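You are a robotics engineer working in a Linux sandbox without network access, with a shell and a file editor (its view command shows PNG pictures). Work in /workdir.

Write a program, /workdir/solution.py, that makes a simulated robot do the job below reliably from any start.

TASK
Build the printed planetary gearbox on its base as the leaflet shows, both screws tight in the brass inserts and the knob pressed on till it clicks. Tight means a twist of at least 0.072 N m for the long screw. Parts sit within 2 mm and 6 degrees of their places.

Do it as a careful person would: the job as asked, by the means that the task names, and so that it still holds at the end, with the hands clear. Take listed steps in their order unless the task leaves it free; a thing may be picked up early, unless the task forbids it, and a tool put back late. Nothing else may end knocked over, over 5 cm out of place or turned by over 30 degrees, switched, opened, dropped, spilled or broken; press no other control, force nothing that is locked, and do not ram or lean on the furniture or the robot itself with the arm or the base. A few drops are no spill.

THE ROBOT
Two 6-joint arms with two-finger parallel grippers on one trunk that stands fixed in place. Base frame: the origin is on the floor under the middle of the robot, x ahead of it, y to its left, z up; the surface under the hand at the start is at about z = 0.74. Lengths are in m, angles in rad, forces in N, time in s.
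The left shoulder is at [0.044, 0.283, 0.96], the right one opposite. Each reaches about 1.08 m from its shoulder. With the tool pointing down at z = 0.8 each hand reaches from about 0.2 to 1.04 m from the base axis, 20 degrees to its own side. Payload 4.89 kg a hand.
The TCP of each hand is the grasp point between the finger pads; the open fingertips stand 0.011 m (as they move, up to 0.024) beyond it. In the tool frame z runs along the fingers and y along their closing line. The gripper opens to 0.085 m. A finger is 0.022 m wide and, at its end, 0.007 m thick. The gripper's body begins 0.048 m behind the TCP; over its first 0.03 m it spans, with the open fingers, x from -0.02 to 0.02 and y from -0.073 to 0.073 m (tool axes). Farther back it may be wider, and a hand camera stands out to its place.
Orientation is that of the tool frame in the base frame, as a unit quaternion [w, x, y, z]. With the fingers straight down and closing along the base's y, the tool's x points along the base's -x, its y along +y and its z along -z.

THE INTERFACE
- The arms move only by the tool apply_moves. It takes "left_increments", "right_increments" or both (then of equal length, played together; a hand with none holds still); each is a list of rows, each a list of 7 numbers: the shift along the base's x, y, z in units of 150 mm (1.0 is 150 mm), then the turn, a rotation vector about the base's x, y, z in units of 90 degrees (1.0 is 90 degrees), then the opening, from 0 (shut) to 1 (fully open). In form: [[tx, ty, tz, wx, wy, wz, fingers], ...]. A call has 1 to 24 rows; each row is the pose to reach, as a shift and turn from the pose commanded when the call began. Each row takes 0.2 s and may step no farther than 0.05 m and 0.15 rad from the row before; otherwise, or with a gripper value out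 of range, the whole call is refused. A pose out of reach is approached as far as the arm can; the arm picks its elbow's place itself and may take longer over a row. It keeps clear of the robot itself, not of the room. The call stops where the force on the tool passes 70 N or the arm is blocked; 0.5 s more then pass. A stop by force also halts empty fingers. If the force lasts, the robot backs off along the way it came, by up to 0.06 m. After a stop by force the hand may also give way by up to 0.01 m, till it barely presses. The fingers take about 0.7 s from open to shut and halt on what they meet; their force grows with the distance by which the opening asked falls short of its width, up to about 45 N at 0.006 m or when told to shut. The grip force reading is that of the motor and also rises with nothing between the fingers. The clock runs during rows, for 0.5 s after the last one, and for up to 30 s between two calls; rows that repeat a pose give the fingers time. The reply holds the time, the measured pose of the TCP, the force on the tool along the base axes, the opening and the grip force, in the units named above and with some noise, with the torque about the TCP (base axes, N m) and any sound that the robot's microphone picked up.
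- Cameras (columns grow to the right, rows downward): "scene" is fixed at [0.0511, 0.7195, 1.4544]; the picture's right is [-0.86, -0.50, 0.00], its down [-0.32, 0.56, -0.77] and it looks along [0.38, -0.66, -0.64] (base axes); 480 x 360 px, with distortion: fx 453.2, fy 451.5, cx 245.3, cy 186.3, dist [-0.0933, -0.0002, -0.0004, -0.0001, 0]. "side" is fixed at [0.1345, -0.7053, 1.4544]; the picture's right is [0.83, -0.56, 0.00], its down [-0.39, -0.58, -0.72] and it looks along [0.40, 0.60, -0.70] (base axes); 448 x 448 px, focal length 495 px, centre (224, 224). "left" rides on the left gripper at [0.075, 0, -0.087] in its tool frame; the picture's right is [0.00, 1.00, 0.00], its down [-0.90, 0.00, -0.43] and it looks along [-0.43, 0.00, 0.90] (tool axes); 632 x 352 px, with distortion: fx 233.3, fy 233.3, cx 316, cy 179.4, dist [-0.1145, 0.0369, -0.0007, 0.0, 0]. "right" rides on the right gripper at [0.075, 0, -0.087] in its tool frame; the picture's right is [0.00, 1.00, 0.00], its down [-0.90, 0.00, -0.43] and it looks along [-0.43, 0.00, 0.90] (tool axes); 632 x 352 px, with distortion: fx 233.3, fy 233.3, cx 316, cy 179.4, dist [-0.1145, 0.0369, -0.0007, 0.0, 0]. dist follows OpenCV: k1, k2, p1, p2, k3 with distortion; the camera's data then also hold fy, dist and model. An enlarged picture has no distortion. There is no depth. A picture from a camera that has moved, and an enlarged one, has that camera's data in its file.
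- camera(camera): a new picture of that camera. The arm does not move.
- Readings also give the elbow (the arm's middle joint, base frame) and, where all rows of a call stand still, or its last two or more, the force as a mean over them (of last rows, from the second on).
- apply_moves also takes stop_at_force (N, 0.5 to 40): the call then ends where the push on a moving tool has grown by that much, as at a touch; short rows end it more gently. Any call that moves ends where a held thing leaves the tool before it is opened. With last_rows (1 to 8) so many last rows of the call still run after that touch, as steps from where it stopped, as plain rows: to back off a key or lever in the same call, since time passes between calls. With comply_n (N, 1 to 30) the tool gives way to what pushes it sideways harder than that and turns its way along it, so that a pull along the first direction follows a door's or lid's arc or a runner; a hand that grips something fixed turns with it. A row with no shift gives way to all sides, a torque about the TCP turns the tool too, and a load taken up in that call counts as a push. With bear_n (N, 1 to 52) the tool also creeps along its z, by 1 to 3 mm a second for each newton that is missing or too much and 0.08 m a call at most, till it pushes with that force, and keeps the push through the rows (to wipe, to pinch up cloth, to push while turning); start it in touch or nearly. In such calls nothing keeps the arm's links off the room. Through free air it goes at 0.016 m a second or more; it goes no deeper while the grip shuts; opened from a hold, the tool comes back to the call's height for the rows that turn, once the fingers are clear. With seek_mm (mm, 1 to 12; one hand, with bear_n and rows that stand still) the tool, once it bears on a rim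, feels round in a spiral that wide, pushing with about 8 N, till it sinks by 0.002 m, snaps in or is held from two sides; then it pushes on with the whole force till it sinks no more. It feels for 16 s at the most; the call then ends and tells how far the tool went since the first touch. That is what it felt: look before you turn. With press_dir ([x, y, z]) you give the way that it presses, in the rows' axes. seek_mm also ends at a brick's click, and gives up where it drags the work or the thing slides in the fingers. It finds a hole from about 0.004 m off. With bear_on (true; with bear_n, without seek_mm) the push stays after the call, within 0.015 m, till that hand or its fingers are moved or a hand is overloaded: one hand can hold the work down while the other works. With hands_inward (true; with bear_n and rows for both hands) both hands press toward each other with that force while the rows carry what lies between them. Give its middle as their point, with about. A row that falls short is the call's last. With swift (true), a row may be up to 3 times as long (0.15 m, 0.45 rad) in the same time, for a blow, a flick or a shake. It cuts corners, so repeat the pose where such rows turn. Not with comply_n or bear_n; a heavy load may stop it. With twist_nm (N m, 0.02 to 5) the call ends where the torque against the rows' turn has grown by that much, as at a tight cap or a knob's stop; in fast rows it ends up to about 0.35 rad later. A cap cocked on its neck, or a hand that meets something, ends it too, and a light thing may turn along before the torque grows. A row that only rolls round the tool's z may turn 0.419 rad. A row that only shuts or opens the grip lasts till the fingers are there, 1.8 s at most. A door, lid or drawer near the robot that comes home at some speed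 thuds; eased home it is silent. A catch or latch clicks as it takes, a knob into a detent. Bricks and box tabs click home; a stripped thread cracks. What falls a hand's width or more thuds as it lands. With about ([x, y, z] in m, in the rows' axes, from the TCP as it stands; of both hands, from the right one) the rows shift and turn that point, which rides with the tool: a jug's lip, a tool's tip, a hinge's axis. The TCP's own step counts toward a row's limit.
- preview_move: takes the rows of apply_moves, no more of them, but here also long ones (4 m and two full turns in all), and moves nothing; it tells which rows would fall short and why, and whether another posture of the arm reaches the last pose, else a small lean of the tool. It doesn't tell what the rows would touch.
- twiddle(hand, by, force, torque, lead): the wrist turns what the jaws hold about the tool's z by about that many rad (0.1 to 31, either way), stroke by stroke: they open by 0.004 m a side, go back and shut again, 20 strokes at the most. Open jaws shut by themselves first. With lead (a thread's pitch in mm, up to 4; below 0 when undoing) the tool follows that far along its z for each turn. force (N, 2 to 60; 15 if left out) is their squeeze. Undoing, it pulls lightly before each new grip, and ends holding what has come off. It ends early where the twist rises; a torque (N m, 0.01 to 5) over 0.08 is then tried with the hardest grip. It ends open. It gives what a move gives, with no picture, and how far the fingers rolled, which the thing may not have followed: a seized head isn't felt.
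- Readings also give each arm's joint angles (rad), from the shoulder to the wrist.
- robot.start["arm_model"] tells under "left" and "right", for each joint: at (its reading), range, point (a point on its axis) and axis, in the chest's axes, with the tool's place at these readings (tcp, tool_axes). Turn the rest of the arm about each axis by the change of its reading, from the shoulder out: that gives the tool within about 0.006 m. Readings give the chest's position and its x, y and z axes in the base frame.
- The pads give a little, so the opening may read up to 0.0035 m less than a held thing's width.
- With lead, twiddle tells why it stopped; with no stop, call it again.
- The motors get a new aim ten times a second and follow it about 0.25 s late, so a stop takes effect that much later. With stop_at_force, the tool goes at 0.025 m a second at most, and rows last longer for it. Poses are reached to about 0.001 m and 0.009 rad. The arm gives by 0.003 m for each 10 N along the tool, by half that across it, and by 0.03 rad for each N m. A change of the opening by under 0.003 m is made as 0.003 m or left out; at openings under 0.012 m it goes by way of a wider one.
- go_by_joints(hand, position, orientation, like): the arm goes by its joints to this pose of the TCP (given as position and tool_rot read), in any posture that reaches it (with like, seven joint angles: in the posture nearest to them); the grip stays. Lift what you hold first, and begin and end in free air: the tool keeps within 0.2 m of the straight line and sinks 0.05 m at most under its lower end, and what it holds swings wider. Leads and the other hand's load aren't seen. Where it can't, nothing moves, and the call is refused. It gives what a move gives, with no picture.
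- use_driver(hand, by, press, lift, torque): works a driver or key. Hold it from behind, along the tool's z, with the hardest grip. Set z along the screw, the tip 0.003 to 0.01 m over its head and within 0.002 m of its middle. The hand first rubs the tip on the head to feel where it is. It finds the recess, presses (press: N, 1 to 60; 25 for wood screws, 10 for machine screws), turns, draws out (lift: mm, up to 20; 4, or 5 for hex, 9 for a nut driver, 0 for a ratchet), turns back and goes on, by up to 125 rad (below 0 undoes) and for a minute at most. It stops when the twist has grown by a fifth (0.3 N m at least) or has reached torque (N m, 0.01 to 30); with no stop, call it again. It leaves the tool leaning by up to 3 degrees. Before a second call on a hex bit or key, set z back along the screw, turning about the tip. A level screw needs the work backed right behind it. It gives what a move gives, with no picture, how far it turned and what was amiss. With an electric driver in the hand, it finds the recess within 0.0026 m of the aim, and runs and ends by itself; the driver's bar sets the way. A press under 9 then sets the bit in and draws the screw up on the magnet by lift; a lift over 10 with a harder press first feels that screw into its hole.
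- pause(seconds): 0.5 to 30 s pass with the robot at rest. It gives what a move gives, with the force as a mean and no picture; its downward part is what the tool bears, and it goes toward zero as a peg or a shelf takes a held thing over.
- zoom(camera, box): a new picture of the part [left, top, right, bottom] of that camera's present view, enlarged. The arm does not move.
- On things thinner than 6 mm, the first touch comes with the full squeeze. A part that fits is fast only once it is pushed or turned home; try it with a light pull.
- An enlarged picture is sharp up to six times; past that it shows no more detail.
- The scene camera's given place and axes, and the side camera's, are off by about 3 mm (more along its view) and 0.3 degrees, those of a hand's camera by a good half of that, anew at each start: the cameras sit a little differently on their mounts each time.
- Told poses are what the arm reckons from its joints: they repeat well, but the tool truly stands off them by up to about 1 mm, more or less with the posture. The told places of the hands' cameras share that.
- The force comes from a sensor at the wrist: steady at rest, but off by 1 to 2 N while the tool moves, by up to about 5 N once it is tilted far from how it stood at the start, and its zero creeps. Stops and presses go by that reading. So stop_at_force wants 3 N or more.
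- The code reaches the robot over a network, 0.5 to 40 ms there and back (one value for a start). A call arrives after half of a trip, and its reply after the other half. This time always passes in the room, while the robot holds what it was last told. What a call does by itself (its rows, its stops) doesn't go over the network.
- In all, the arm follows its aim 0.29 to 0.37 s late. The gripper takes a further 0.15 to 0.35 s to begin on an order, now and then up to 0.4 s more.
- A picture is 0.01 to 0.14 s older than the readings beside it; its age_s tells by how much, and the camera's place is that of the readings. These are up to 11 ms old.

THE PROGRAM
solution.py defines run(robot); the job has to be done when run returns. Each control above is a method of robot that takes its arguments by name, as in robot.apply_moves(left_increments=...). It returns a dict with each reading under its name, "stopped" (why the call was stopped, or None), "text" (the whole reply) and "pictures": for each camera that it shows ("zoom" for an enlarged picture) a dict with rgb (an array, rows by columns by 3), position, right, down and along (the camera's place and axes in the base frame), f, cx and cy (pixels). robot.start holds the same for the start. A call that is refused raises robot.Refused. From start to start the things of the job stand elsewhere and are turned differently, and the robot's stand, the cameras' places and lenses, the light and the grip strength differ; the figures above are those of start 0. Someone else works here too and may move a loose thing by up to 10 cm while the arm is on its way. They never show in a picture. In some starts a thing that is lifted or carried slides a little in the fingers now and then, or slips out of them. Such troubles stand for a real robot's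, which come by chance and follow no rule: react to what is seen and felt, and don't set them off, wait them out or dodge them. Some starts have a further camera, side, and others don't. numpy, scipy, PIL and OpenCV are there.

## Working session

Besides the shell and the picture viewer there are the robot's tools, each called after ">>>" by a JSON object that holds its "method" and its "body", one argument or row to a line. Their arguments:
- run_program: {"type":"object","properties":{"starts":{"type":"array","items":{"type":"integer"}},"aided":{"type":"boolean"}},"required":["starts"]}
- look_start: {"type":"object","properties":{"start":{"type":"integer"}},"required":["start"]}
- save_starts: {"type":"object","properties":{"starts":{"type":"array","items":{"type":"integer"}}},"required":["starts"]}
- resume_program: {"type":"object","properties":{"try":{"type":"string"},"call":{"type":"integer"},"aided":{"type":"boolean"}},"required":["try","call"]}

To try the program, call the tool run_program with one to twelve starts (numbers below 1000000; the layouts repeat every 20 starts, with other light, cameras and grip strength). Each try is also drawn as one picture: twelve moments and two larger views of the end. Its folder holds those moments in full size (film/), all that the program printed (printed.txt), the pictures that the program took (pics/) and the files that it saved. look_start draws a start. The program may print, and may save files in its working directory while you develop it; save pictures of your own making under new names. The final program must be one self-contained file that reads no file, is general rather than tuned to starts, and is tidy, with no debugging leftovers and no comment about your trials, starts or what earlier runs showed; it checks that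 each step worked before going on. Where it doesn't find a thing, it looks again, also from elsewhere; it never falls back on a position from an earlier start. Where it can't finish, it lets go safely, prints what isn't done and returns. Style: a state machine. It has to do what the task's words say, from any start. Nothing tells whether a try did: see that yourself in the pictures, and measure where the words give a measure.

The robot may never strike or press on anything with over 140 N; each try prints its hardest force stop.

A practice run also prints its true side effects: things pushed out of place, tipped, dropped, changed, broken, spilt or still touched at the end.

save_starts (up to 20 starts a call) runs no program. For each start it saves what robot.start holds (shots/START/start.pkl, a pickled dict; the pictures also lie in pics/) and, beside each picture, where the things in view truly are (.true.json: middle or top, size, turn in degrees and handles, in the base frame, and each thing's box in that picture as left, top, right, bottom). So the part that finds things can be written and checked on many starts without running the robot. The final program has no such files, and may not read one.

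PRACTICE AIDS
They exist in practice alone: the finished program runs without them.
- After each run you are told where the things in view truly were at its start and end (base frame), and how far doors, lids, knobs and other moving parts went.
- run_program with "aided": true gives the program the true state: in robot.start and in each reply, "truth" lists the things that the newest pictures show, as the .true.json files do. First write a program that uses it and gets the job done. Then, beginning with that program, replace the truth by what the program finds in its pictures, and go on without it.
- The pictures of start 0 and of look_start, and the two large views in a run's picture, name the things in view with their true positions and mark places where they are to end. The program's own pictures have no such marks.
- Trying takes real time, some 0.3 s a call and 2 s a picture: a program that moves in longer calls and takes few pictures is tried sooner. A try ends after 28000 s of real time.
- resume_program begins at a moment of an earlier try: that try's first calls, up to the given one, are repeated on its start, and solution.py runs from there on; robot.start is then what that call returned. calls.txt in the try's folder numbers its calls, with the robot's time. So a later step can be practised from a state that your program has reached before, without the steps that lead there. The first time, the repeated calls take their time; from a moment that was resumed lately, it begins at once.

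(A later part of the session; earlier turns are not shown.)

```bash
cd /workdir; cat src/i_bench.py; cat dev/wrap.py
```

```text
# ---------------------------------------------------------------- the workbench

SURVEY_STATIONS = [(x, y) for x, way in ((0.575, 1), (0.335, -1)) for y in (-0.48, -0.25, 0.0, 0.2)[::way]]
CARRIERS = (OUTPUT_CARRIER, MIDDLE_CARRIER)
PLAIN = 0.62   # the share of agreeing edges that leaves no doubt


class Bench:
    """What is known about the table, how it is found out, and the ways of the hands over it."""

    def __init__(self, robot):
        self.robot = robot
        self.left, self.right = Hand(robot, "left"), Hand(robot, "right")
        self.hand = self.left
        self.base = self.room = self.first_room = self.first_survey = None
        self.fixtures = {}   # the rack, the board and the driver's block
        self.loose = []      # the driver, and the parts that wait to be built in
        self.built = []      # parts that are home

    def things(self):
        return [self.base, *self.fixtures.values(), *self.loose, *self.built]

    def last(self, *kinds):
        return next(thing for thing in reversed(self.built) if thing.kind in kinds)

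    def relief(self, without=None):
        away = (without, self.right.load, self.left.load)
        return Relief(self.room, [thing for thing in self.things() if thing not in away])

    # ------------------------------------------------------------ getting about

    def travel(self, hand, goal):
        """Takes a hand up, across and down to a pose, as low as is clear of everything."""
        relief, lowest, ways = self.relief(), max(hand.aim[2, 3], goal[2, 3]), []
        for level in [lowest, *np.arange(lowest + 0.02, 1.2, 0.02)]:
            ends = [shift(z=level - end[2, 3]) @ end for end in (hand.aim, goal)]
            line = hand.line(*ends, 0.02)
            if all(relief.is_clear(hand, tool) for tool in [ends[0], *line]):
                ways.append(ends)
                if all(map(hand.reaches, line)):
                    ways = [ends]
                    break
        if not hand.go(*(ways[0] if ways else ends), goal, step=0.025 if hand.load else 0.04):
            raise Trouble("the hand did not get to its place")

    def hover(self, hand, *tools):
        """Takes a hand to one of the poses, raised until it is clear there. The first is preferred, then low ones."""
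        relief = self.relief()
        tools = [relief.clear_above(hand, tool) for tool in tools]
        costs = [tool[2, 3] + 0.05 * (i > 0) + 0.002 * i if hand.reaches(tool) else np.inf
                 for i, tool in enumerate(tools)]
        if min(costs) == np.inf:
            raise Trouble("the place is out of the hand's reach")
        self.travel(hand, tools[np.argmin(costs)])

    def look_at(self, point, yaw, margin, back=0.075, blinds=()):
        """A picture of a point from above, with the tool that far back from it if the arm gets there."""
        over = np.r_[point[:2], max(point[2] + 0.085, 0.86)]
        offsets = (-back, 0), (-0.04, 0.05), (-0.04, -0.05), (0, 0.06), (0, -0.06), (0.04, 0)
        self.hover(self.hand, *(pointing_down(over, yaw) @ shift(x, y) for x, y in offsets),
                   *(pointing_down(over + (x, 0, 0.04)) for x in (0.08, 0.13)))
        return self.hand.look(point, margin, blinds)

    def park(self, hand):
        raised = shift(z=max(1.13 - hand.aim[2, 3], 0)) @ hand.aim
        if not hand.go(raised, pointing_down((0.35, 0.68 * hand.side, 1.15))):
            raise Trouble("the hand did not get out of the way")

    def use(self, hand):
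        if hand is not self.hand:
            self.park(self.hand)
            self.hand = hand

    # ------------------------------------------------------------ learning the table

    def take_survey(self, aside=0.0):
        self.use(self.right)
        hand, views = self.right, []
        hand.opening = FULL_WIDTH
        hand.rise(1.12 - hand.aim[2, 3], 0.04)
        for x, y in np.add(SURVEY_STATIONS, (0.4 * aside, -aside)):
            hand.go(pointing_down((x, y, 1.12)))
            views.append(hand.look((x + 0.006, y, TABLE), 0.215))
        return Survey(views)

    def find_fixtures(self, survey):
        """Notes where the rack, the driver's block and the board are. What stands on them goes with them."""
        guesses = {RACK: survey.find(RACK)}
        guesses[BLOCK] = [shift(*place[:2, 3], TABLE) @ spin(angle)
                          for place in survey.find(DRIVER) for angle in np.arange(0, np.pi, 0.06)]
        guesses[BOARD] = [shift(*place[:2, 3], TABLE) @ spin(angle) @ shift(62 * MM, side * 28 * MM)
                          for place in survey.find(BEARING) for angle in np.arange(0, 2 * np.pi, 0.05)
                          for side in (-1, 1)]
        for kind, poses in guesses.items():
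            if not poses:
                continue
            found, known = survey.measure(kind, poses, 3 * MM), self.fixtures.get(kind)
            if known is None:
                self.fixtures[kind] = Thing(kind, found.place)
            elif found.share > survey.measure(kind, [known.place]).share + 0.1:
                for thing in self.loose:
                    if height_map([known])[map_cells(thing.centre)] > 0:
                        thing.place = found.place @ inverse(known.place) @ thing.place
                known.place = found.place

    def find_things(self, survey, kinds):
        """Notes what stands in the fixtures, the parts of these kinds, and whatever else is there."""
        for kind, fixture in self.fixtures.items():
            fixture.place = survey.measure(kind, [fixture.place]).place
        self.loose = [Thing(kind, self.fixtures[RACK].place @ shift(x * MM, 0, 6 * MM))
                      for kind, x in zip((DOWEL, DOWEL, SCREW, SCREW), RACK_SLOTS)]
        self.loose.append(Thing(DRIVER, self.fixtures[BLOCK].place))
        for kind in kinds:
            self.loose += [Thing(kind, place) for place in survey.find(kind, sum(step.kind is kind for step in STEPS))]
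        self.room = Room(survey, self.things())

    def calibrate(self, hand):
        """Finds out how a hand's camera truly sits, from views of the bare base."""
        self.use(hand)
        top, relief, views = self.base.top, self.relief(), []
        for yaw, back, height in ((0, -0.075, 0.13), (0, 0.02, 0.09), (0.7, 0, 0.18), (1.4, -0.06, 0.1), (-1, 0, 0.1)):
            tool = relief.clear_above(hand, pointing_down(top + UP * height, -hand.side * yaw) @ shift(back))
            if hand.reaches(tool):
                self.travel(hand, tool)
                views.append(hand.look(top, 0.05))
        if len(views) < 3:
            raise Trouble("the base is out of the hand's reach")
        mount, place = calibrate(views, BASE.shape, self.base.place)
        if fit(BASE.shape, views, place, doubts(0.1, 0.1)).share < 0.5:
            raise Trouble("the base is not where it was")
        hand.mount, self.base.place = mount, place

    def inspect(self, part, point):
        """Looks closely, from three sides, for a part that lies near a point."""
        kind, relief = part.kind, self.relief(part)
        over = pointing_down((point[0] + 0.075, point[1], 0.9))
        if not relief.allows(self.hand, over):
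            self.use(self.right if relief.allows(self.right, over) or point[1] < 0 else self.left)
        self.hand.opening = FULL_WIDTH
        grounds = relief.grounds(point, kind.size / 2)
        target = np.r_[point[:2], TABLE + grounds[0] * MM + kind.width / 2]
        views = [self.look_at(target, yaw * self.hand.side, 0.65 * kind.size + 0.025, back)
                 for yaw, back in ((0, 0.075), (-0.6, 0.0), (0.9, 0.01))]
        return rummage(kind, views, target, grounds)

    def likely_places(self, part, aside):
        """The points at which a lost part may be: where it was, what a new survey shows, and on the gearbox."""
        kind = part.kind
        if kind is not DRIVER:
            yield part.centre
        survey = self.take_survey(aside)
        self.find_fixtures(survey)
        self.room = Room(survey, self.things())
        ignored = (height_map([self.base]) > 0) | (self.first_room.guessed > TABLE + 0.06)
        points = [carry(place, UP * kind.height / 2) for place in survey.find(kind, 8)] if kind.mark else []
        points = [point for point in points if not ignored[map_cells(point)] and self.is_unclaimed(part, point)][:3]
        if aside == 0:
            points += [point for point, _ in survey.changes(self.first_survey, kind, ignored, 6)]
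        yield from [*points, self.base.top, part.centre]

    def is_unclaimed(self, part, point):
        """Whether no other thing of the part's kind is known to be at a point."""
        kind = part.kind
        return all(np.linalg.norm(point[:2] - thing.centre[:2]) > kind.width / 2 + 2 * MM
                   or abs(point[2] - thing.centre[2]) > max(kind.height, 20 * MM)
                   for thing in self.things() if thing.kind is kind and thing is not part)

    def hunt(self, part, aside):
        """Finds a part that is not where it was known to be."""
        finds = []
        for point in self.likely_places(part, aside):
            try:
                found = self.inspect(part, point)
            except Trouble:
                continue
            if found.share > part.kind.sure and self.is_unclaimed(part, carry(found.place, UP * part.kind.height / 2)):
                finds.append(found)
                if found.share > min(part.kind.sure + 0.15, PLAIN):
                    break
        if not finds:
            raise Trouble("it is not to be seen")
        part.place, part.lost = max(finds, key=lambda found: found.share).place, False

    # ------------------------------------------------------------ the gearbox

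    def stack_shape(self):
        """The base with those of its parts that cannot turn or shift on it."""
        shape, back = BASE.shape, inverse(self.base.place)
        for thing in self.built:
            offset = carry(back, thing.place[:3, 3])
            if thing.kind in (BEARING, RING, COVER):
                shape = shape.plus(thing.kind.shape, offset * UP)
            elif thing.kind in CARRIERS:
                shape = shape.plus(Shape().cylinder(23, 16, 35), offset * UP)
        return shape

    def stack_top(self):
        return max((thing.top for thing in (self.base, *self.built) if thing.kind in (BASE, RING, COVER)),
                   key=lambda point: point[2])

    def move_stack(self, place):
        change = place @ inverse(self.base.place)
        for thing in (self.base, *self.built):
            thing.place = change @ thing.place

    def measure_stack(self, hand):
        """Looks at the gearbox and brings its pose up to date. Returns the picture."""
        view = hand.look_past(self.stack_top(), 0.05)
        found = locate(BASE, [view], self.base.place, doubts(3, 0, 0, 0.02), shape=self.stack_shape())
        if found.share < BASE.sure:
            self.base.lost = True
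            raise Trouble("the gearbox is not where it was")
        self.move_stack(found.place)
        return view

    def find_stack(self):
        """Looks for the gearbox from high up, all round where it was."""
        hand, shape, views = self.hand, self.stack_shape(), []
        for y in (-0.04, 0.04):
            self.hover(hand, shift(0.12, y, 0.17) @ pointing_down(self.stack_top()))
            views.append(hand.look_past(self.stack_top(), 0.18))
        places = [self.base.place @ spin(angle) for angle in np.arange(-1.5, 1.6, 0.1)]
        starts = best_of(shape, views, places, grid(0.12, 4 * MM), 4 * MM, 3)
        found = best_fit(locate(BASE, views, start, doubts(5, 0, 0, 0.08), shape=shape)
                         for start in [self.base.place, *starts])
        if found.share < BASE.sure:
            raise Trouble("the gearbox is not to be seen")
        self.move_stack(found.place)
        self.base.lost = False


"""dev wrapper: logs calls and fits, saves overlays and the state at every transition"""
import sys, os, time, pickle, traceback, io, copyreg
sys.path.insert(0,'/workdir/dev')
import dv; from dv import G, np, cv2, show, overlay, mont
class Proxy:
    def __init__(s,robot,n=0): s._r=robot; s.n=n; s.start=robot.start; s.Refused=robot.Refused; s.t=0
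    def __getattr__(s,name):
        f=getattr(s._r,name)
        def call(**k):
            r=f(**k); s.n+=1; s.t=r.get('t',s.t)
            extra=[l for l in r['text'].split('\n') if l and not l.startswith(('t:','left','right','chest'))]
            extra=[l for l in extra if 'by as much as was asked' not in l]
            if name!='zoom' and extra: print('      #%d %s: %s'%(s.n,name,' | '.join(extra)[:400]))
            return r
        return call
KINDS={v.name:v for v in vars(G).values() if isinstance(v,G.Kind)}
class Pick(pickle.Pickler):
    def persistent_id(s,o):
        if isinstance(o,Proxy): return 'robot'
        if isinstance(o,G.Kind): return 'kind:'+o.name
        if isinstance(o,G.Room):
            if not hasattr(o,'_file'):
                o._file='room%d.pkl'%s.n; pickle.dump({k:v for k,v in vars(o).items()},open(o._file,'wb'))
            return 'room:'+o._file
        if isinstance(o,G.Survey):
            if not hasattr(o,'_file'):
                o._file='survey%d.pkl'%s.n
                for v in o.views: v.softened={}
                pickle.dump(o.views,open(o._file,'wb'))
            return 'surv:'+o._file
def unpick(path,robot):
    class U(pickle.Unpickler):
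        def persistent_load(s,p):
            if p=='robot': return robot
            if p.startswith('kind:'): return KINDS[p[5:]]
            if p.startswith('surv:'): return G.Survey(pickle.load(open(os.path.join(os.path.dirname(path),p[5:]),'rb')))
            r=G.Room.__new__(G.Room); r.__dict__.update(pickle.load(open(os.path.join(os.path.dirname(path),p[5:]),'rb'))); del r._file; return r
    return U(open(path,'rb')).load()
def instrument(R,verbose=1):
    shots=[]; depth=[0]
    def logged(name,fn,get):
        def f(*a,**k):
            depth[0]+=1
            try: out=fn(*a,**k)
            finally: depth[0]-=1
            if depth[0]==0:
                shape,views,place=get(a,k); caller=sys._getframe(1).f_code.co_name
                d=(out[0][:3,3]-place[:3,3])*1e3
                print('    %-14s #%d %s share %.2f  moved %5.2f %5.2f %5.2f'%(caller,R.n,show(out[0]),out[1],*d))
                for v in views[-2:]:
                    im=overlay(v,shape,out[0],crop=250); cv2.putText(im,'%d %s %.2f'%(R.n,caller[:13],out[1]),(2,12),0,0.42,(0,255,255),1,cv2.LINE_AA); shots.append(im)
            return out
        return f
    def quiet(fn):
        def f(*a,**k):
            depth[0]+=1
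            try: return fn(*a,**k)
            finally: depth[0]-=1
        return f
    G.fit=logged('fit',G.fit,lambda a,k:(a[0],a[1],a[2]))
    G.locate=logged('locate',G.locate,lambda a,k:(k.get('shape') or (a[5] if len(a)>5 else a[0].shape),a[1],a[2]))
    G.rummage=logged('rummage',G.rummage,lambda a,k:(a[0].shape,a[1],G.pose(a[2])))
    fh=G.fit_held
    def held(kind,views,tool,grasp):
        depth[0]+=1
        try: out=fh(kind,views,tool,grasp)
        finally: depth[0]-=1
        d=(G.carry(G.inverse(tool)@out[0].place,kind.middle)-G.carry(grasp,kind.middle))*1e3
        print('    %-14s #%d %s share %.2f  in tool %5.2f %5.2f %5.2f %s'%('grasp',R.n,show(out[0].place),out[0].share,*d,'MOVED' if out[1] else ''))
        for v in views:
            im=overlay(v,kind.shape,out[0].place,crop=250); cv2.putText(im,'%d grasp %.2f'%(R.n,out[0].share),(2,12),0,0.42,(0,255,255),1,cv2.LINE_AA); shots.append(im)
        return out
    G.fit_held=held
    G.calibrate=quiet(G.calibrate); G.Survey.measure=quiet(G.Survey.measure)
    play=G.Hand.play
    def logplay(s,poses,**o):
        ok=False
        try:
            ok=play(s,poses,**o); return ok
        finally:
            f=sys._getframe(1); names=[]
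            while f and len(names)<2 and f.f_code.co_filename.endswith('_all.py'): names.append(f.f_code.co_name); f=f.f_back
            if verbose>1 or (verbose and (o or not ok or 'travel' not in names)) :
                e=(s.tool[:3,3]-poses[-1][:3,3])*1e3
                print('      %-20s #%d %s %s err %5.1f %5.1f %5.1f F %5.1f %5.1f %5.1f w %.1f %s'%('<'.join(names),R.n,s.name[0],show(s.tool@G.DOWN),*e,*s.force,s.width*1e3,'' if ok else 'STOP'))
    G.Hand.play=logplay
    return shots
def main(robot,resume=None,stop=None,verbose=1,hook=None,limit=5400):
    out=sys.stdout; sys.stdout=open('log.txt','w',buffering=1); err=''
    print(os.getcwd()); R=Proxy(robot); shots=instrument(R,verbose); t0=time.time(); c0=time.process_time()
    if resume:
        state,B,R.n=unpick(resume,R)
    else: state,B='survey',G.Builder(R)
    if hook: state=hook(B,state) or state
    for name,fn in list(vars(G.Builder).items()):
        if name in STATES:
            def mk(name,fn):
                def f(self):
                    if (stop and stop(self,name)) or time.time()-t0>limit or os.path.exists('/workdir/STOP') or os.path.exists('STOP'): raise KeyboardInterrupt
                    with open('state%04d.pkl'%R.n,'wb') as fh:
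                        p=Pick(fh); p.n=R.n; p.dump((name,self,R.n))
                    print('== %s [%s] call %d t=%.0f real %.0f cpu %.0f'%(name,G.STEPS[min(self.index,len(G.STEPS)-1)].name,R.n,R.t,time.time()-t0,time.process_time()-c0))
                    out=fn(self)
                    if name=='survey':
                        for t in self.things(): print('   ',t.kind.name,show(t.place))
                        for h in (self.right,self.left): print('    mount',h.name,h.mount*1e3)
                    if name=='choose' and out=='pick': print('    plan',self.hand.name,show(self.approach@G.DOWN),'part',show(self.part.place))
                    return out
                return f
            setattr(G.Builder,name,mk(name,fn))
    try: B.run(state)
    except KeyboardInterrupt: print('stopped as asked')
    except Exception as e: traceback.print_exc(file=sys.stdout); err=repr(e)[:150]
    for k in range(0,len(shots),30): mont(shots[k:k+30],'fits%d.jpg'%(k//30),6)
    import resource
    msg='END index %d calls %d real %.0f cpu %.0f mem %d %s'%(B.index,R.n,time.time()-t0,time.process_time()-c0,resource.getrusage(resource.RUSAGE_SELF).ru_maxrss//1024,err)
    print(msg); sys.stdout=out; print(msg)
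STATES=set('survey search choose pick carry insert release press check set_down steady drive check_screws recover give_up finish report'.split())
```

```bash
cd /workdir; head -c 29000 src/j_build.py
```

```text
# ---------------------------------------------------------------- the job

HOVER = 0.075
TOOTH = np.pi / 6
BIT = UP * 5 * MM      # the bit's point in the driver's frame
THREAD = 4 * MM        # how far a screw sinks until it is tight
PATIENCE = 9           # troubles in one step before the job is given up


def grip_styles(kind):
    """The ways in which the pads may lie on a thing, the plainest first: cost, and the tool in the thing's frame."""
    full, tip, styles = kind.middle[2] - kind.tips, tip_length(kind.width), []
    for angle in np.arange(-24, 25) * 0.125:
        margins = [0.011] + [margin for margin in (0.007, 0.0045, 0.003, 0.0016) if angle]
        for margin, side in sorted({(margin, side * (margin < 0.011)) for margin in margins for side in (-1, 1)}):
            depth = full if margin == 0.011 else min(full, margin)
            tool = pose(kind.middle) @ lean(angle) @ DOWN @ shift(side * (0.011 - margin), 0, depth - tip)
            beyond = max(kind.tips - carry(tool, [(-0.011, 0, tip), (0.011, 0, tip)])[:, 2].min(), 0)
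            styles.append((10 * abs(angle) + 0.6 * beyond / MM + 0.5 * (0.011 / margin - 1), tool))
    return sorted(styles, key=lambda style: style[0])


def grip_frames(thing):
    """The thing's pose, turned about its axis in the ways in which the jaws can close on it."""
    kind, place = thing.kind, thing.place
    if kind in (RING, COVER, DRIVER):
        angles = np.arange(0, 2 * np.pi, kind.period if tilt_of(place) < 0.5 else np.pi / 2)
    else:
        angles = np.arange(24) * np.pi / 12 + np.arctan2(place[2, 1], place[2, 0]) * (tilt_of(place) > 0.01)
    return [frame for frame in (place @ spin(angle) for angle in angles) if abs(frame[2, 1]) < 0.4]


def grip_width(kind):
    return max(kind.width + (12 if kind.period else 8) * MM, 14 * MM)


def free_width(kind):
    return max(kind.width + 5 * MM, 12.5 * MM)


class Builder(Bench):
    """The state machine. Each state is a method that returns the name of the next state."""

    def __init__(self, robot):
        super().__init__(robot)
        self.index = 0
        self.troubles = 0
        self.part = None       # the thing being worked with
        self.approach = None   # the tool pose that grips it
        self.goal = None       # its pose when it is home
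        self.early = 0.0       # how far above that the hand has to let it go
        self.entrance = None   # its pose just before it goes in
        self.failed = []       # hands and tool poses that did not work in this step
        self.slack_screws = []
        self.steadying = False

    @property
    def step(self):
        return STEPS[min(self.index, len(STEPS) - 1)]

    def run(self, state="survey"):
        while state:
            try:
                state = getattr(self, state)()
            except (Trouble, self.robot.Refused) as trouble:
                print(f"{self.step.name}: {trouble}")
                self.troubles += 1
                state = "recover" if self.troubles < PATIENCE else "give_up"

    # ------------------------------------------------------------ learning the table

    def survey(self):
        self.right.rise(max(1.12 - self.right.aim[2, 3], 0), 0.04)
        survey = self.take_survey(0.03 * (self.troubles % 3))
        bases, self.fixtures = survey.find(BASE), {}
        self.find_fixtures(survey)
        if not bases or len(self.fixtures) < 3:
            raise Trouble("the base or a stand of the kit is not to be seen")
        self.base = Thing(BASE, bases[0])
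        self.find_things(survey, [])
        self.calibrate(self.right)
        for view in survey.views:
            view.correct(self.right.mount)
        self.find_things(survey, [BEARING, *CARRIERS, PLANET, RING, SUN, COVER, KNOB])
        self.calibrate(self.left)
        self.first_survey, self.first_room, self.troubles = survey, self.room, 0
        return "choose"

    def search(self):
        self.hunt(self.part, 0.04 * (self.troubles % 3 == 2))
        return "choose"

    # ------------------------------------------------------------ taking a part

    def distrust(self, hand, tool):
        """The cost of trying again what has failed."""
        return sum(2 + 5 * (np.linalg.norm(tool - other) < 0.5) for failer, other in self.failed
                   if failer is hand and apart(tool, other) < 0.05)

    def best_grasp(self, thing, hands, near=None):
        """The cost, hand and tool pose of the best way to grip a thing."""
        relief, width, frames = self.relief(thing), grip_width(thing.kind), grip_frames(thing)
        seat = pointing_down(self.seat_of(self.step)[:3, 3] + UP * (thing.kind.tips + 0.024))
        handicaps = {hand: 2 * (hand is not self.hand) + (hand is self.left) + 20 * (not relief.allows(hand, seat))
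                     for hand in hands}
        best = np.inf, None, None
        for style_cost, style in grip_styles(thing.kind):
            if style_cost > best[0]:
                break
            for frame, hand in itertools.product(frames, hands):
                tool = frame @ style
                cost = style_cost + 10 * abs(frame[2, 1]) + handicaps[hand]
                if tool[2, 2] > -0.45 or cost > best[0]:
                    continue
                cost += hand.strain(tool) + self.distrust(hand, tool)
                cost += 0 if near is None else 8 * np.linalg.norm(tool - near)
                if cost < best[0] and hand.reaches(tool @ shift(z=-HOVER)) and relief.allows(hand, tool):
                    cost += max(relief.cramp(hand, tool @ shift(z=-back), width) for back in (0, 0.015, 0.04))
                    best = min(best, (cost, hand, tool), key=lambda option: option[0])
        return best

    def choose(self):
        """Picks the part for the step, and the hand and the grip that suit it best."""
        if self.index == len(STEPS):
            return "finish"
        kind = self.step.kind
        if not any(thing.kind is kind for thing in self.loose):
            self.loose.append(Thing(kind, shift(*self.base.top[:2], TABLE), lost=True))
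        parts = [thing for thing in self.loose if thing.kind is kind]
        self.part = next((thing for thing in parts if thing.lost), None)
        if self.part:
            return "search"
        plans, hands = [], [self.right] if kind is DRIVER else [self.left, self.right]
        for thing in parts:
            flips = int(kind.either_way and tilt_of(thing.place) > 1.2)
            for thing.place in [thing.place] + [thing.place @ shift(z=kind.height) @ lean(np.pi)] * flips:
                plans.append((*self.best_grasp(thing, hands), thing, thing.place))
        _, hand, self.approach, self.part, self.part.place = min(plans, key=lambda plan: plan[0])
        if hand is None:
            self.part.lost = True
            raise Trouble("no hand reaches it")
        self.use(hand)
        return "pick"

    def measure_part(self):
        """Measures the part from above and from where the hand will come."""
        hand, part, kind = self.hand, self.part, self.part.kind
        is_tilted = tilt_of(part.place) > 0.2
        in_hole = not (kind.stands or is_tilted)
        blinds = [thing.blind for thing in (self.base, *self.built, self.fixtures[RACK], self.fixtures[BLOCK])] * in_hole
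        margin = 0.7 * (kind.size if is_tilted else kind.width) + 0.015
        views = [self.look_at(part.top if in_hole else part.centre, hand.heading(self.approach), margin, blinds=blinds)]
        self.travel(hand, self.approach @ shift(z=-HOVER))
        views.append(hand.look(part.middle, margin + min(kind.height, 0.08) / 6, blinds))
        doubt = doubts(5, 2 if is_tilted else 0.7, 0.01 if in_hole else 0.3, 0.1 if kind.period or is_tilted else 0)
        found = locate(kind, views, part.place, doubt)
        if kind.stands and found.share < min(kind.sure + 0.15, PLAIN):
            other = rummage(kind, views, part.centre, self.relief(part).grounds(part.centre, kind.size / 2))
            found = other if other.beats(found) else found
        if found.share < kind.sure or not self.is_unclaimed(part, carry(found.place, UP * kind.height / 2)):
            part.lost = True
            raise Trouble("it is not where it was")
        place = found.place
        part.place = upright(place @ pose(kind.middle)) @ pose(-kind.middle) if tilt_of(place) < 0.1 else place
        if kind.teeth:
            part.place = to_tooth(kind, views, part.place)

    def pick(self):
        hand, part, kind = self.hand, self.part, self.part.kind
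        hand.opening = grip_width(kind)
        self.failed.append((hand, self.approach))
        self.measure_part()
        self.failed.pop()
        tool = self.best_grasp(part, [hand], self.approach)[2]
        if tool is None or np.linalg.norm(tool - self.approach) > 0.5:
            raise Trouble("it does not lie as it seemed to")
        self.failed.append((hand, tool))
        hull = carry(inverse(tool) @ part.place, kind.hull)
        near = tool @ shift(z=-min(tip_length(kind.width) - hull[:, 2].min() + 4 * MM, HOVER))
        if not hand.go(near):
            raise Trouble("the hand did not get to it")
        hand.settle(near, UP * tip_length(kind.width), 0.5 * MM)
        if not hand.go(shift(*(hand.aim - near)[:2, 3]) @ tool, step=3 * MM, stop_at_force=5):
            if np.linalg.norm((hand.tool - tool)[:3, 3]) > 1.8 * MM:
                raise Trouble("the fingers met something")
        hand.set_fingers(kind.width - 3 * MM if kind is BEARING else 0)
        if not max(kind.width - 4 * MM, hand.opening + 1.5 * MM) < hand.width < kind.width + 2 * MM:
            part.lost = True
            raise Trouble("the fingers did not close on it")
        self.failed.pop()
        hand.take(part)
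        hand.rise(0.04 if kind.stands else 0.075, 8 * MM)
        hand.measure_grasp()
        return "carry"

    # ------------------------------------------------------------ building it in

    def seat_of(self, step):
        if step.kind is DRIVER:
            return self.fixtures[BLOCK].place
        x, y = np.multiply(PINS[step.spot] if step.kind is PLANET else step.spot, MM)
        if step.kind is PLANET:
            x, y, _ = carry(inverse(self.base.place) @ self.last(*CARRIERS).place, (x, y, 0))
        return self.base.place @ shift(x, y, step.seat)

    def turns_at(self, step):
        """The poses at its seat that the step's part may take. Gears are turned so that their teeth mesh."""
        seat, kind = self.seat_of(step), step.kind
        first, pitch = 0, kind.period if kind in (RING, COVER, DRIVER) else np.pi / 24
        if kind in (PLANET, MIDDLE_CARRIER, SUN):
            driven = yaw_of(inverse(self.base.place) @ self.last(*CARRIERS).place)
            first, pitch = (TOOTH / 2 - 2 * driven if kind is PLANET else 4 * driven), TOOTH
        return [seat @ spin(first + angle) for angle in np.arange(0, 2 * np.pi - 1e-6, pitch)]

    def best_goal(self, goals, slack, extra_cost):
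        """Of poses for the held part the one that suits the hand best: cost, pose, and how early to let go."""
        hand, relief, best = self.hand, self.relief(), (np.inf, None, 0)
        for goal, early in itertools.product(goals, np.linspace(0, slack, 6)):
            tool = shift(z=early) @ goal @ inverse(hand.grasp)
            cost = hand.strain(tool) + 6 * early / slack + extra_cost(goal)
            if cost < best[0] and hand.reaches(shift(z=0.1) @ tool) and relief.allows(hand, tool):
                cost += relief.cramp(hand, shift(z=0.5 * MM) @ tool, free_width(self.part.kind))
                best = min(best, (cost, goal, early), key=lambda option: option[0])
        return best

    def awkwardness(self, goal):
        """The middle carrier's pins are kept away from the dowels; the driver goes back as it stood."""
        if self.part.kind is MIDDLE_CARRIER:
            return 8 * abs(wrap(yaw_of(inverse(self.base.place) @ goal) - np.pi / 4 - np.pi / 6, np.pi / 3))
        if self.part.kind is DRIVER:
            return 10 * abs(yaw_of(inverse(self.part.place) @ goal))
        return 0

    def measure_carrier(self, view):
        top, count = self.last(*CARRIERS), self.step.spot
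        shape = top.kind.shape
        for pin in range(count):
            shape = shape.plus(PLANET.shape, np.r_[PINS[pin], 0] * MM + UP * (top.kind.height - 11 * MM))
        top.place = locate(top.kind, [view], top.place, doubts(2, 0.1, 0.002, 0.5), 2 * MM, shape).place
        for pin in range(count):
            self.built[pin - count].place = self.seat_of(STEPS[self.index - count + pin])

    def dowel_drift(self, view):
        """How far the dowels' tops stand from where they would if the dowels did not lean in their holes."""
        view.blinds += [thing.blind for thing in (self.base, *self.built) if thing.kind in (BASE, RING)]
        drifts = []
        for dowel in (thing for thing in self.built if thing.kind is DOWEL):
            found = fit(DOWEL.shape, [view], dowel.place, doubts(0.1, 0.3, 0.02), pivot=UP * 0.01)
            drifts.append((carry(found.place, UP * DOWEL.height) - dowel.top)[:2] * (found.share > DOWEL.sure))
        return np.mean(drifts, axis=0)

    def measure_block(self):
        block = self.fixtures[BLOCK]
        found = locate(BLOCK, [self.hand.look_past(block.top, 0.05)], block.place, doubts(3, 0, 0, 0.03), 8 * MM)
        if found.share < BLOCK.sure:
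            raise Trouble("the block is not where it was")
        block.place = found.place

    def carry(self):
        """Holds the part over its place, so far back that the camera sees both, and measures both."""
        hand, step, kind = self.hand, self.step, self.part.kind
        leaning = np.arccos(np.clip(-hand.grasp[2, 2], -1, 1))
        if kind is DRIVER and self.slack_screws and leaning < 0.12:
            return "drive" if self.steadying else "steady"
        cost, self.goal, self.early = self.best_goal(self.turns_at(step), 0.85 * step.slack, self.awkwardness)
        if kind.stands and leaning > 0.1 and (cost > 25 or (kind.teeth and leaning > 0.6)):
            return "set_down"
        if self.goal is None:
            raise Trouble("the hand does not reach its place")
        over = shift(z=step.entry + 0.045) @ self.goal @ inverse(hand.grasp)
        self.hover(hand, over @ shift(-min(kind.width / 2 + 11 * MM, 0.04)), shift(z=0.03) @ over)
        hand.measure_grasp()
        drift = 0, 0
        if kind is DRIVER:
            self.measure_block()
        else:
            view = self.measure_stack(hand)
            if kind is PLANET:
                self.measure_carrier(view)
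            elif kind in (RING, COVER):
                drift = self.dowel_drift(view)
        self.goal = min(self.turns_at(step), key=lambda goal: np.linalg.norm(goal - self.goal))
        self.entrance = shift(*drift, step.entry + 3 * MM) @ self.goal
        return "insert"

    def wiggle(self, home, radius, phase):
        """Feels about for the way in, leaning lightly on what is in the way."""
        hand = self.hand
        press = shift(z=hand.tool[2, 3] - 1.0 * MM - home[2, 3]) @ home
        pivot = pose((press @ hand.grasp)[:3, 3])
        hand.play([shift(*(radius * np.sin(t / 2) * np.array([np.cos(2 * t + phase), np.sin(2 * t + phase)])))
                   @ pivot @ spin(self.step.twist * np.sin(t)) @ inverse(pivot) @ press
                   for t in np.linspace(0, 2 * np.pi, 24)])

    def insert(self):
        hand, step = self.hand, self.step
        above = self.entrance @ inverse(hand.grasp)
        hand.go(shift(z=max((hand.aim - above)[2, 3], 0)) @ above, step=0.02)
        if not hand.go(above, step=5 * MM, stop_at_force=5):
            raise Trouble("it met something on the way down")
        hand.settle(above, hand.grasp[:3, 3], 0.35 * MM)
        depth = self.early - (5 * MM if self.early == 0 or step.press else 2 * MM)
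        home = shift(*(hand.aim - above)[:2, 3], depth) @ self.goal @ inverse(hand.grasp)
        for attempt in range(5):
            hand.go(home, step=1.5 * MM, stop_at_force=5)
            enough = step.slack + 0.25 * MM * attempt if step.press else min(step.slack, self.early + 1.3 * MM)
            if (hand.held - self.goal)[2, 3] < enough:
                return "release"
            if step.press and attempt % 2 == 0:
                hand.bear(10, 4)
                hand.go(hand.tool)
            elif attempt < 4:
                self.wiggle(home, (0.6 + 0.4 * attempt) * MM, 2 * attempt + self.troubles)
        raise Trouble("it does not go in")

    def let_go(self, place):
        hand = self.hand
        hand.load.place, hand.load = place, None
        hand.set_fingers(free_width(self.part.kind))
        hand.rise(0.03, 8 * MM)

    def release(self):
        self.let_go(self.goal)
        return "press" if self.step.press else "check"

    def press(self):
        """Pushes the part home with the fingertips."""
        hand, part = self.hand, self.part
        hand.opening = 12.5 * MM
        down = pointing_down(part.top + UP * tip_length(hand.opening), hand.heading(hand.aim))
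        hand.go(shift(z=0.03) @ down, shift(z=9 * MM) @ down, step=8 * MM)
        hand.go(shift(z=-5 * MM) @ down, step=1.5 * MM, stop_at_force=5)
        hand.bear(self.step.press)
        if part.kind is KNOB and "click" not in hand.heard:
            hand.bear(50)
        hand.go(shift(z=0.03) @ down, step=0.01)
        return "check"

    def check(self):
        """Makes sure that the part is home, from other sides too if the first look leaves a doubt."""
        hand, part, kind = self.hand, self.part, self.part.kind
        blinds = [thing.blind for thing in (self.base, *self.built, self.fixtures[BLOCK])]
        margin, doubt = 0.65 * kind.width + 0.015, doubts(0.3, 3, 0.02, 0.3 if kind.period else 0)
        hand.rise(0.03)
        views = [hand.look(part.top, margin, blinds)]
        for yaw in (0.8, -0.8, None):
            place, share, _ = locate(kind, views, part.place, doubt, 2 * MM)
            if share > 0.6 * kind.sure and abs((place - part.place)[2, 3]) < 1.6 * MM and tilt_of(place) < 0.07:
                break
            if yaw is None:
                part.lost = True
                raise Trouble("it does not sit in its place")
            views.append(self.look_at(part.top, yaw, margin, 0.0, blinds))
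            doubt[:2] = 1 * MM
        if kind is DRIVER:
            return "check_screws"
        if kind in CARRIERS:
            part.place = upright(place)
        if kind is SCREW:
            self.slack_screws.append(part)
        self.loose.remove(part)
        self.built.append(part)
        return "advance"

    def advance(self):
        self.index, self.troubles, self.failed = self.index + 1, 0, []
        self.left.heard = self.right.heard = ""
        return "choose"

    def lower_to(self, place, early=0.0):
        """Stands the held part at a pose and lets it go, unless something is in the way."""
        hand = self.hand
        tool = shift(z=early) @ place @ inverse(hand.grasp)
        self.hover(hand, shift(z=0.02) @ tool)
        hand.go(shift(z=-2 * MM) @ tool, step=3 * MM, stop_at_force=4)
        if (hand.tool - tool)[2, 3] > 0.015:
            raise Trouble("there is something in the way")
        self.let_go(place)

    def set_down(self):
        """Puts the part on a free spot of the table, as upright as the hand can, to be gripped anew."""
        hand, part = self.hand, self.part
        frame = hand.grasp @ spin(np.arctan2(-hand.grasp[1, 0], hand.grasp[1, 1]))
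        leaning = np.arctan2(-frame[2, 0], -frame[2, 2])
        goals = [spin(yaw) @ lean(tilt * np.sign(leaning)) @ inverse(frame) @ hand.grasp
                 for tilt in np.arange(0, abs(leaning) + 0.01, 0.15) for yaw in np.arange(12) * np.pi / 6]
        goals = [shift(z=TABLE - carry(goal, part.kind.hull)[:, 2].min()) @ goal for goal in goals]
        options = [self.best_goal([shift(*spot[:2]) @ goal for goal in goals], 5 * MM, lambda goal: 9 * tilt_of(goal))
                   for spot in self.relief().free_spots((0.42, 0.05 * hand.side), 4)]
        _, goal, early = min(enumerate(options), key=lambda option: option[0] + option[1][0])[1]
        if goal is None:
            raise Trouble("there is no place to put it down")
        self.lower_to(goal, early)
        part.lost, self.troubles = tilt_of(goal) > 0.2, self.troubles + 1
        return "choose" if self.troubles < PATIENCE else "give_up"

    # ------------------------------------------------------------ tightening

    def withdraw_driver(self):
        hand = self.right
        self.hover(hand, shift(z=0.1) @ self.part.place @ inverse(hand.grasp))

    def steady(self):
        """Stands the left hand's fingertips on the base plate, so that the driver cannot spin the gearbox."""
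        hand, relief, options = self.left, self.relief(), []
        toward = unit((hand.shoulder - self.base.top) * (1, 1, 0) + (0, 0.3, 0))
        for quarter, angle in itertools.product(range(4), (0.6, 0.75, 0.5)):
            out, width = ((0.055, 0.044), (0.039, 0.074))[quarter % 2]
            side = self.base.place @ spin(quarter * np.pi / 2)
            tool = side @ shift(-out, 0, 0.01) @ lean(-angle) @ DOWN @ shift(-0.011, 0, -tip_length(width))
            if hand.reaches(shift(z=0.1) @ tool) and relief.allows(hand, tool) and side[:3, 0] @ toward < 0:
                cost = relief.cramp(hand, shift(z=2 * MM) @ tool, width) + self.distrust(hand, tool)
                options.append((cost + 4 * side[:3, 0] @ toward + 3 * abs(angle - 0.6), tool, width))
        if not options:
            raise Trouble("the left hand cannot hold the base")
        _, tool, hand.opening = min(options, key=lambda option: option[0])
        stance = inverse(self.base.place) @ tool
        self.withdraw_driver()
        self.steadying = True
        self.failed.append((hand, tool))
        self.hover(hand, shift(z=0.06) @ tool @ shift(z=-0.05))
        self.measure_stack(hand)
        tool = self.base.place @ stance
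        if hand.go(shift(z=0.01) @ tool @ shift(z=-0.05), shift(z=0.01) @ tool, step=0.01, stop_at_force=6):
            hand.go(shift(z=-5 * MM) @ tool, step=2 * MM, stop_at_force=5)
        if np.linalg.norm((hand.tool - tool)[:3, 3]) > 4 * MM:
            raise Trouble("the left hand did not get to the base plate")
        self.failed.pop()
        hand.bear(22, bear_on=True)
        return "drive"

    def stop_steadying(self):
        if self.steadying:
            hand = self.left
            if self.right.load:
                self.withdraw_driver()
            hand.go(shift(z=0.01) @ hand.tool, shift(z=0.05) @ hand.tool @ shift(z=-0.06), step=0.01)
            self.park(hand)
            self.steadying = False

    def drive(self):
        """Tightens a screw. The driver's camera side is turned away from the hand that steadies."""
        hand, screw = self.right, self.slack_screws[0]
        bearing = spin(yaw_of(pointing_down((0, 0, 0), np.pi / 2) @ hand.grasp)) @ pose(-BIT)
        self.hover(hand, pose(screw.top + UP * 0.03) @ bearing @ inverse(hand.grasp))
        hand.measure_grasp()
        self.measure_stack(hand)
        found = locate(SCREW, [hand.look_past(screw.top, 0.025)], screw.place, doubts(1, 0.3), 2 * MM, SCREW_HEAD)
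        head = carry(found.place, UP * SCREW.height) if found.share > SCREW.sure else screw.top
        above = pose(head + UP * 5 * MM) @ bearing @ inverse(hand.grasp)
        if not hand.go(shift(z=0.02) @ above, above, step=5 * MM, stop_at_force=6):
            raise Trouble("the bit met something")
        hand.settle(above, carry(hand.grasp, BIT), 0.4 * MM)
        reply = self.robot.use_driver(hand=hand.name, by=60, press=14, lift=4, torque=0.3)
        hand.read(reply)
        hand.aim = hand.tool
        hand.rise(0.03, 0.01)
        if "twist has grown" not in str(reply["stopped"]):
            raise Trouble("the driver did not run the screw tight")
        self.slack_screws.remove(screw)
        if not self.slack_screws:
            self.stop_steadying()
        return "carry"

    def check_screws(self):
        """Makes sure, in slanting views from two sides, that both heads have come down on the cover."""
        screws, blinds = [thing for thing in self.built if thing.kind is SCREW], [self.last(COVER).blind]
        self.hand.opening, views = FULL_WIDTH, []
        for yaw in (0.8, -0.8):
            self.look_at(self.last(SUN).top, yaw, 0.04, -0.01)
            self.measure_stack(self.hand)
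            views.append([self.hand.look(screw.top, 0.02, blinds) for screw in screws])
        for screw, sights in zip(screws, zip(*views)):
            raised, sunk = (fit(SCREW_HEAD, sights, shift(z=-depth) @ screw.place, doubts(0.5, 0.7))
                            for depth in (0, THREAD))
            if raised.beats(sunk) and screw not in self.slack_screws:
                self.slack_screws.append(screw)
        if self.slack_screws:
            raise Trouble("a screw is not down")
        return "advance"

    # ------------------------------------------------------------ when things go wrong, and the end

    def back_off(self):
        """Gets the hands out of touch with the work."""
        hand, step = self.hand, self.step
        if hand.load:
            hand.rise(max(TABLE + step.seat + step.entry + 5 * MM - hand.held[2, 3], 0), 4 * MM)
        else:
            hand.set_fingers(max(hand.opening, grip_width(step.kind)))
            hand.go(hand.aim @ shift(z=-0.04), step=0.01)
        self.stop_steadying()

    def recover(self):
        if self.first_survey is None:
            return "survey"
        self.back_off()
        if self.base.lost:
            self.find_stack()
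        if self.hand.load:
            return "set_down" if self.troubles % 3 == 0 and self.part.kind.stands else "carry"
        return "choose"

    def give_up(self):
        """Puts what is held back where it came from, or else on a free spot."""
        if self.troubles > PATIENCE + 3:
            return "report"
        if self.first_survey is not None:
            self.back_off()
        if self.hand.load and self.troubles > PATIENCE:
            return "set_down"
        if self.hand.load:
            self.lower_to(self.part.place)
        return "finish"

    def finish(self):
        self.park(self.hand)
        return "report"

    def report(self):
        left = [step.name for step in STEPS[self.index:]]
        print("Not done: " + "; ".join(left) if left else "The gearbox is built.")


def run(robot):
    Builder(robot).run()
```

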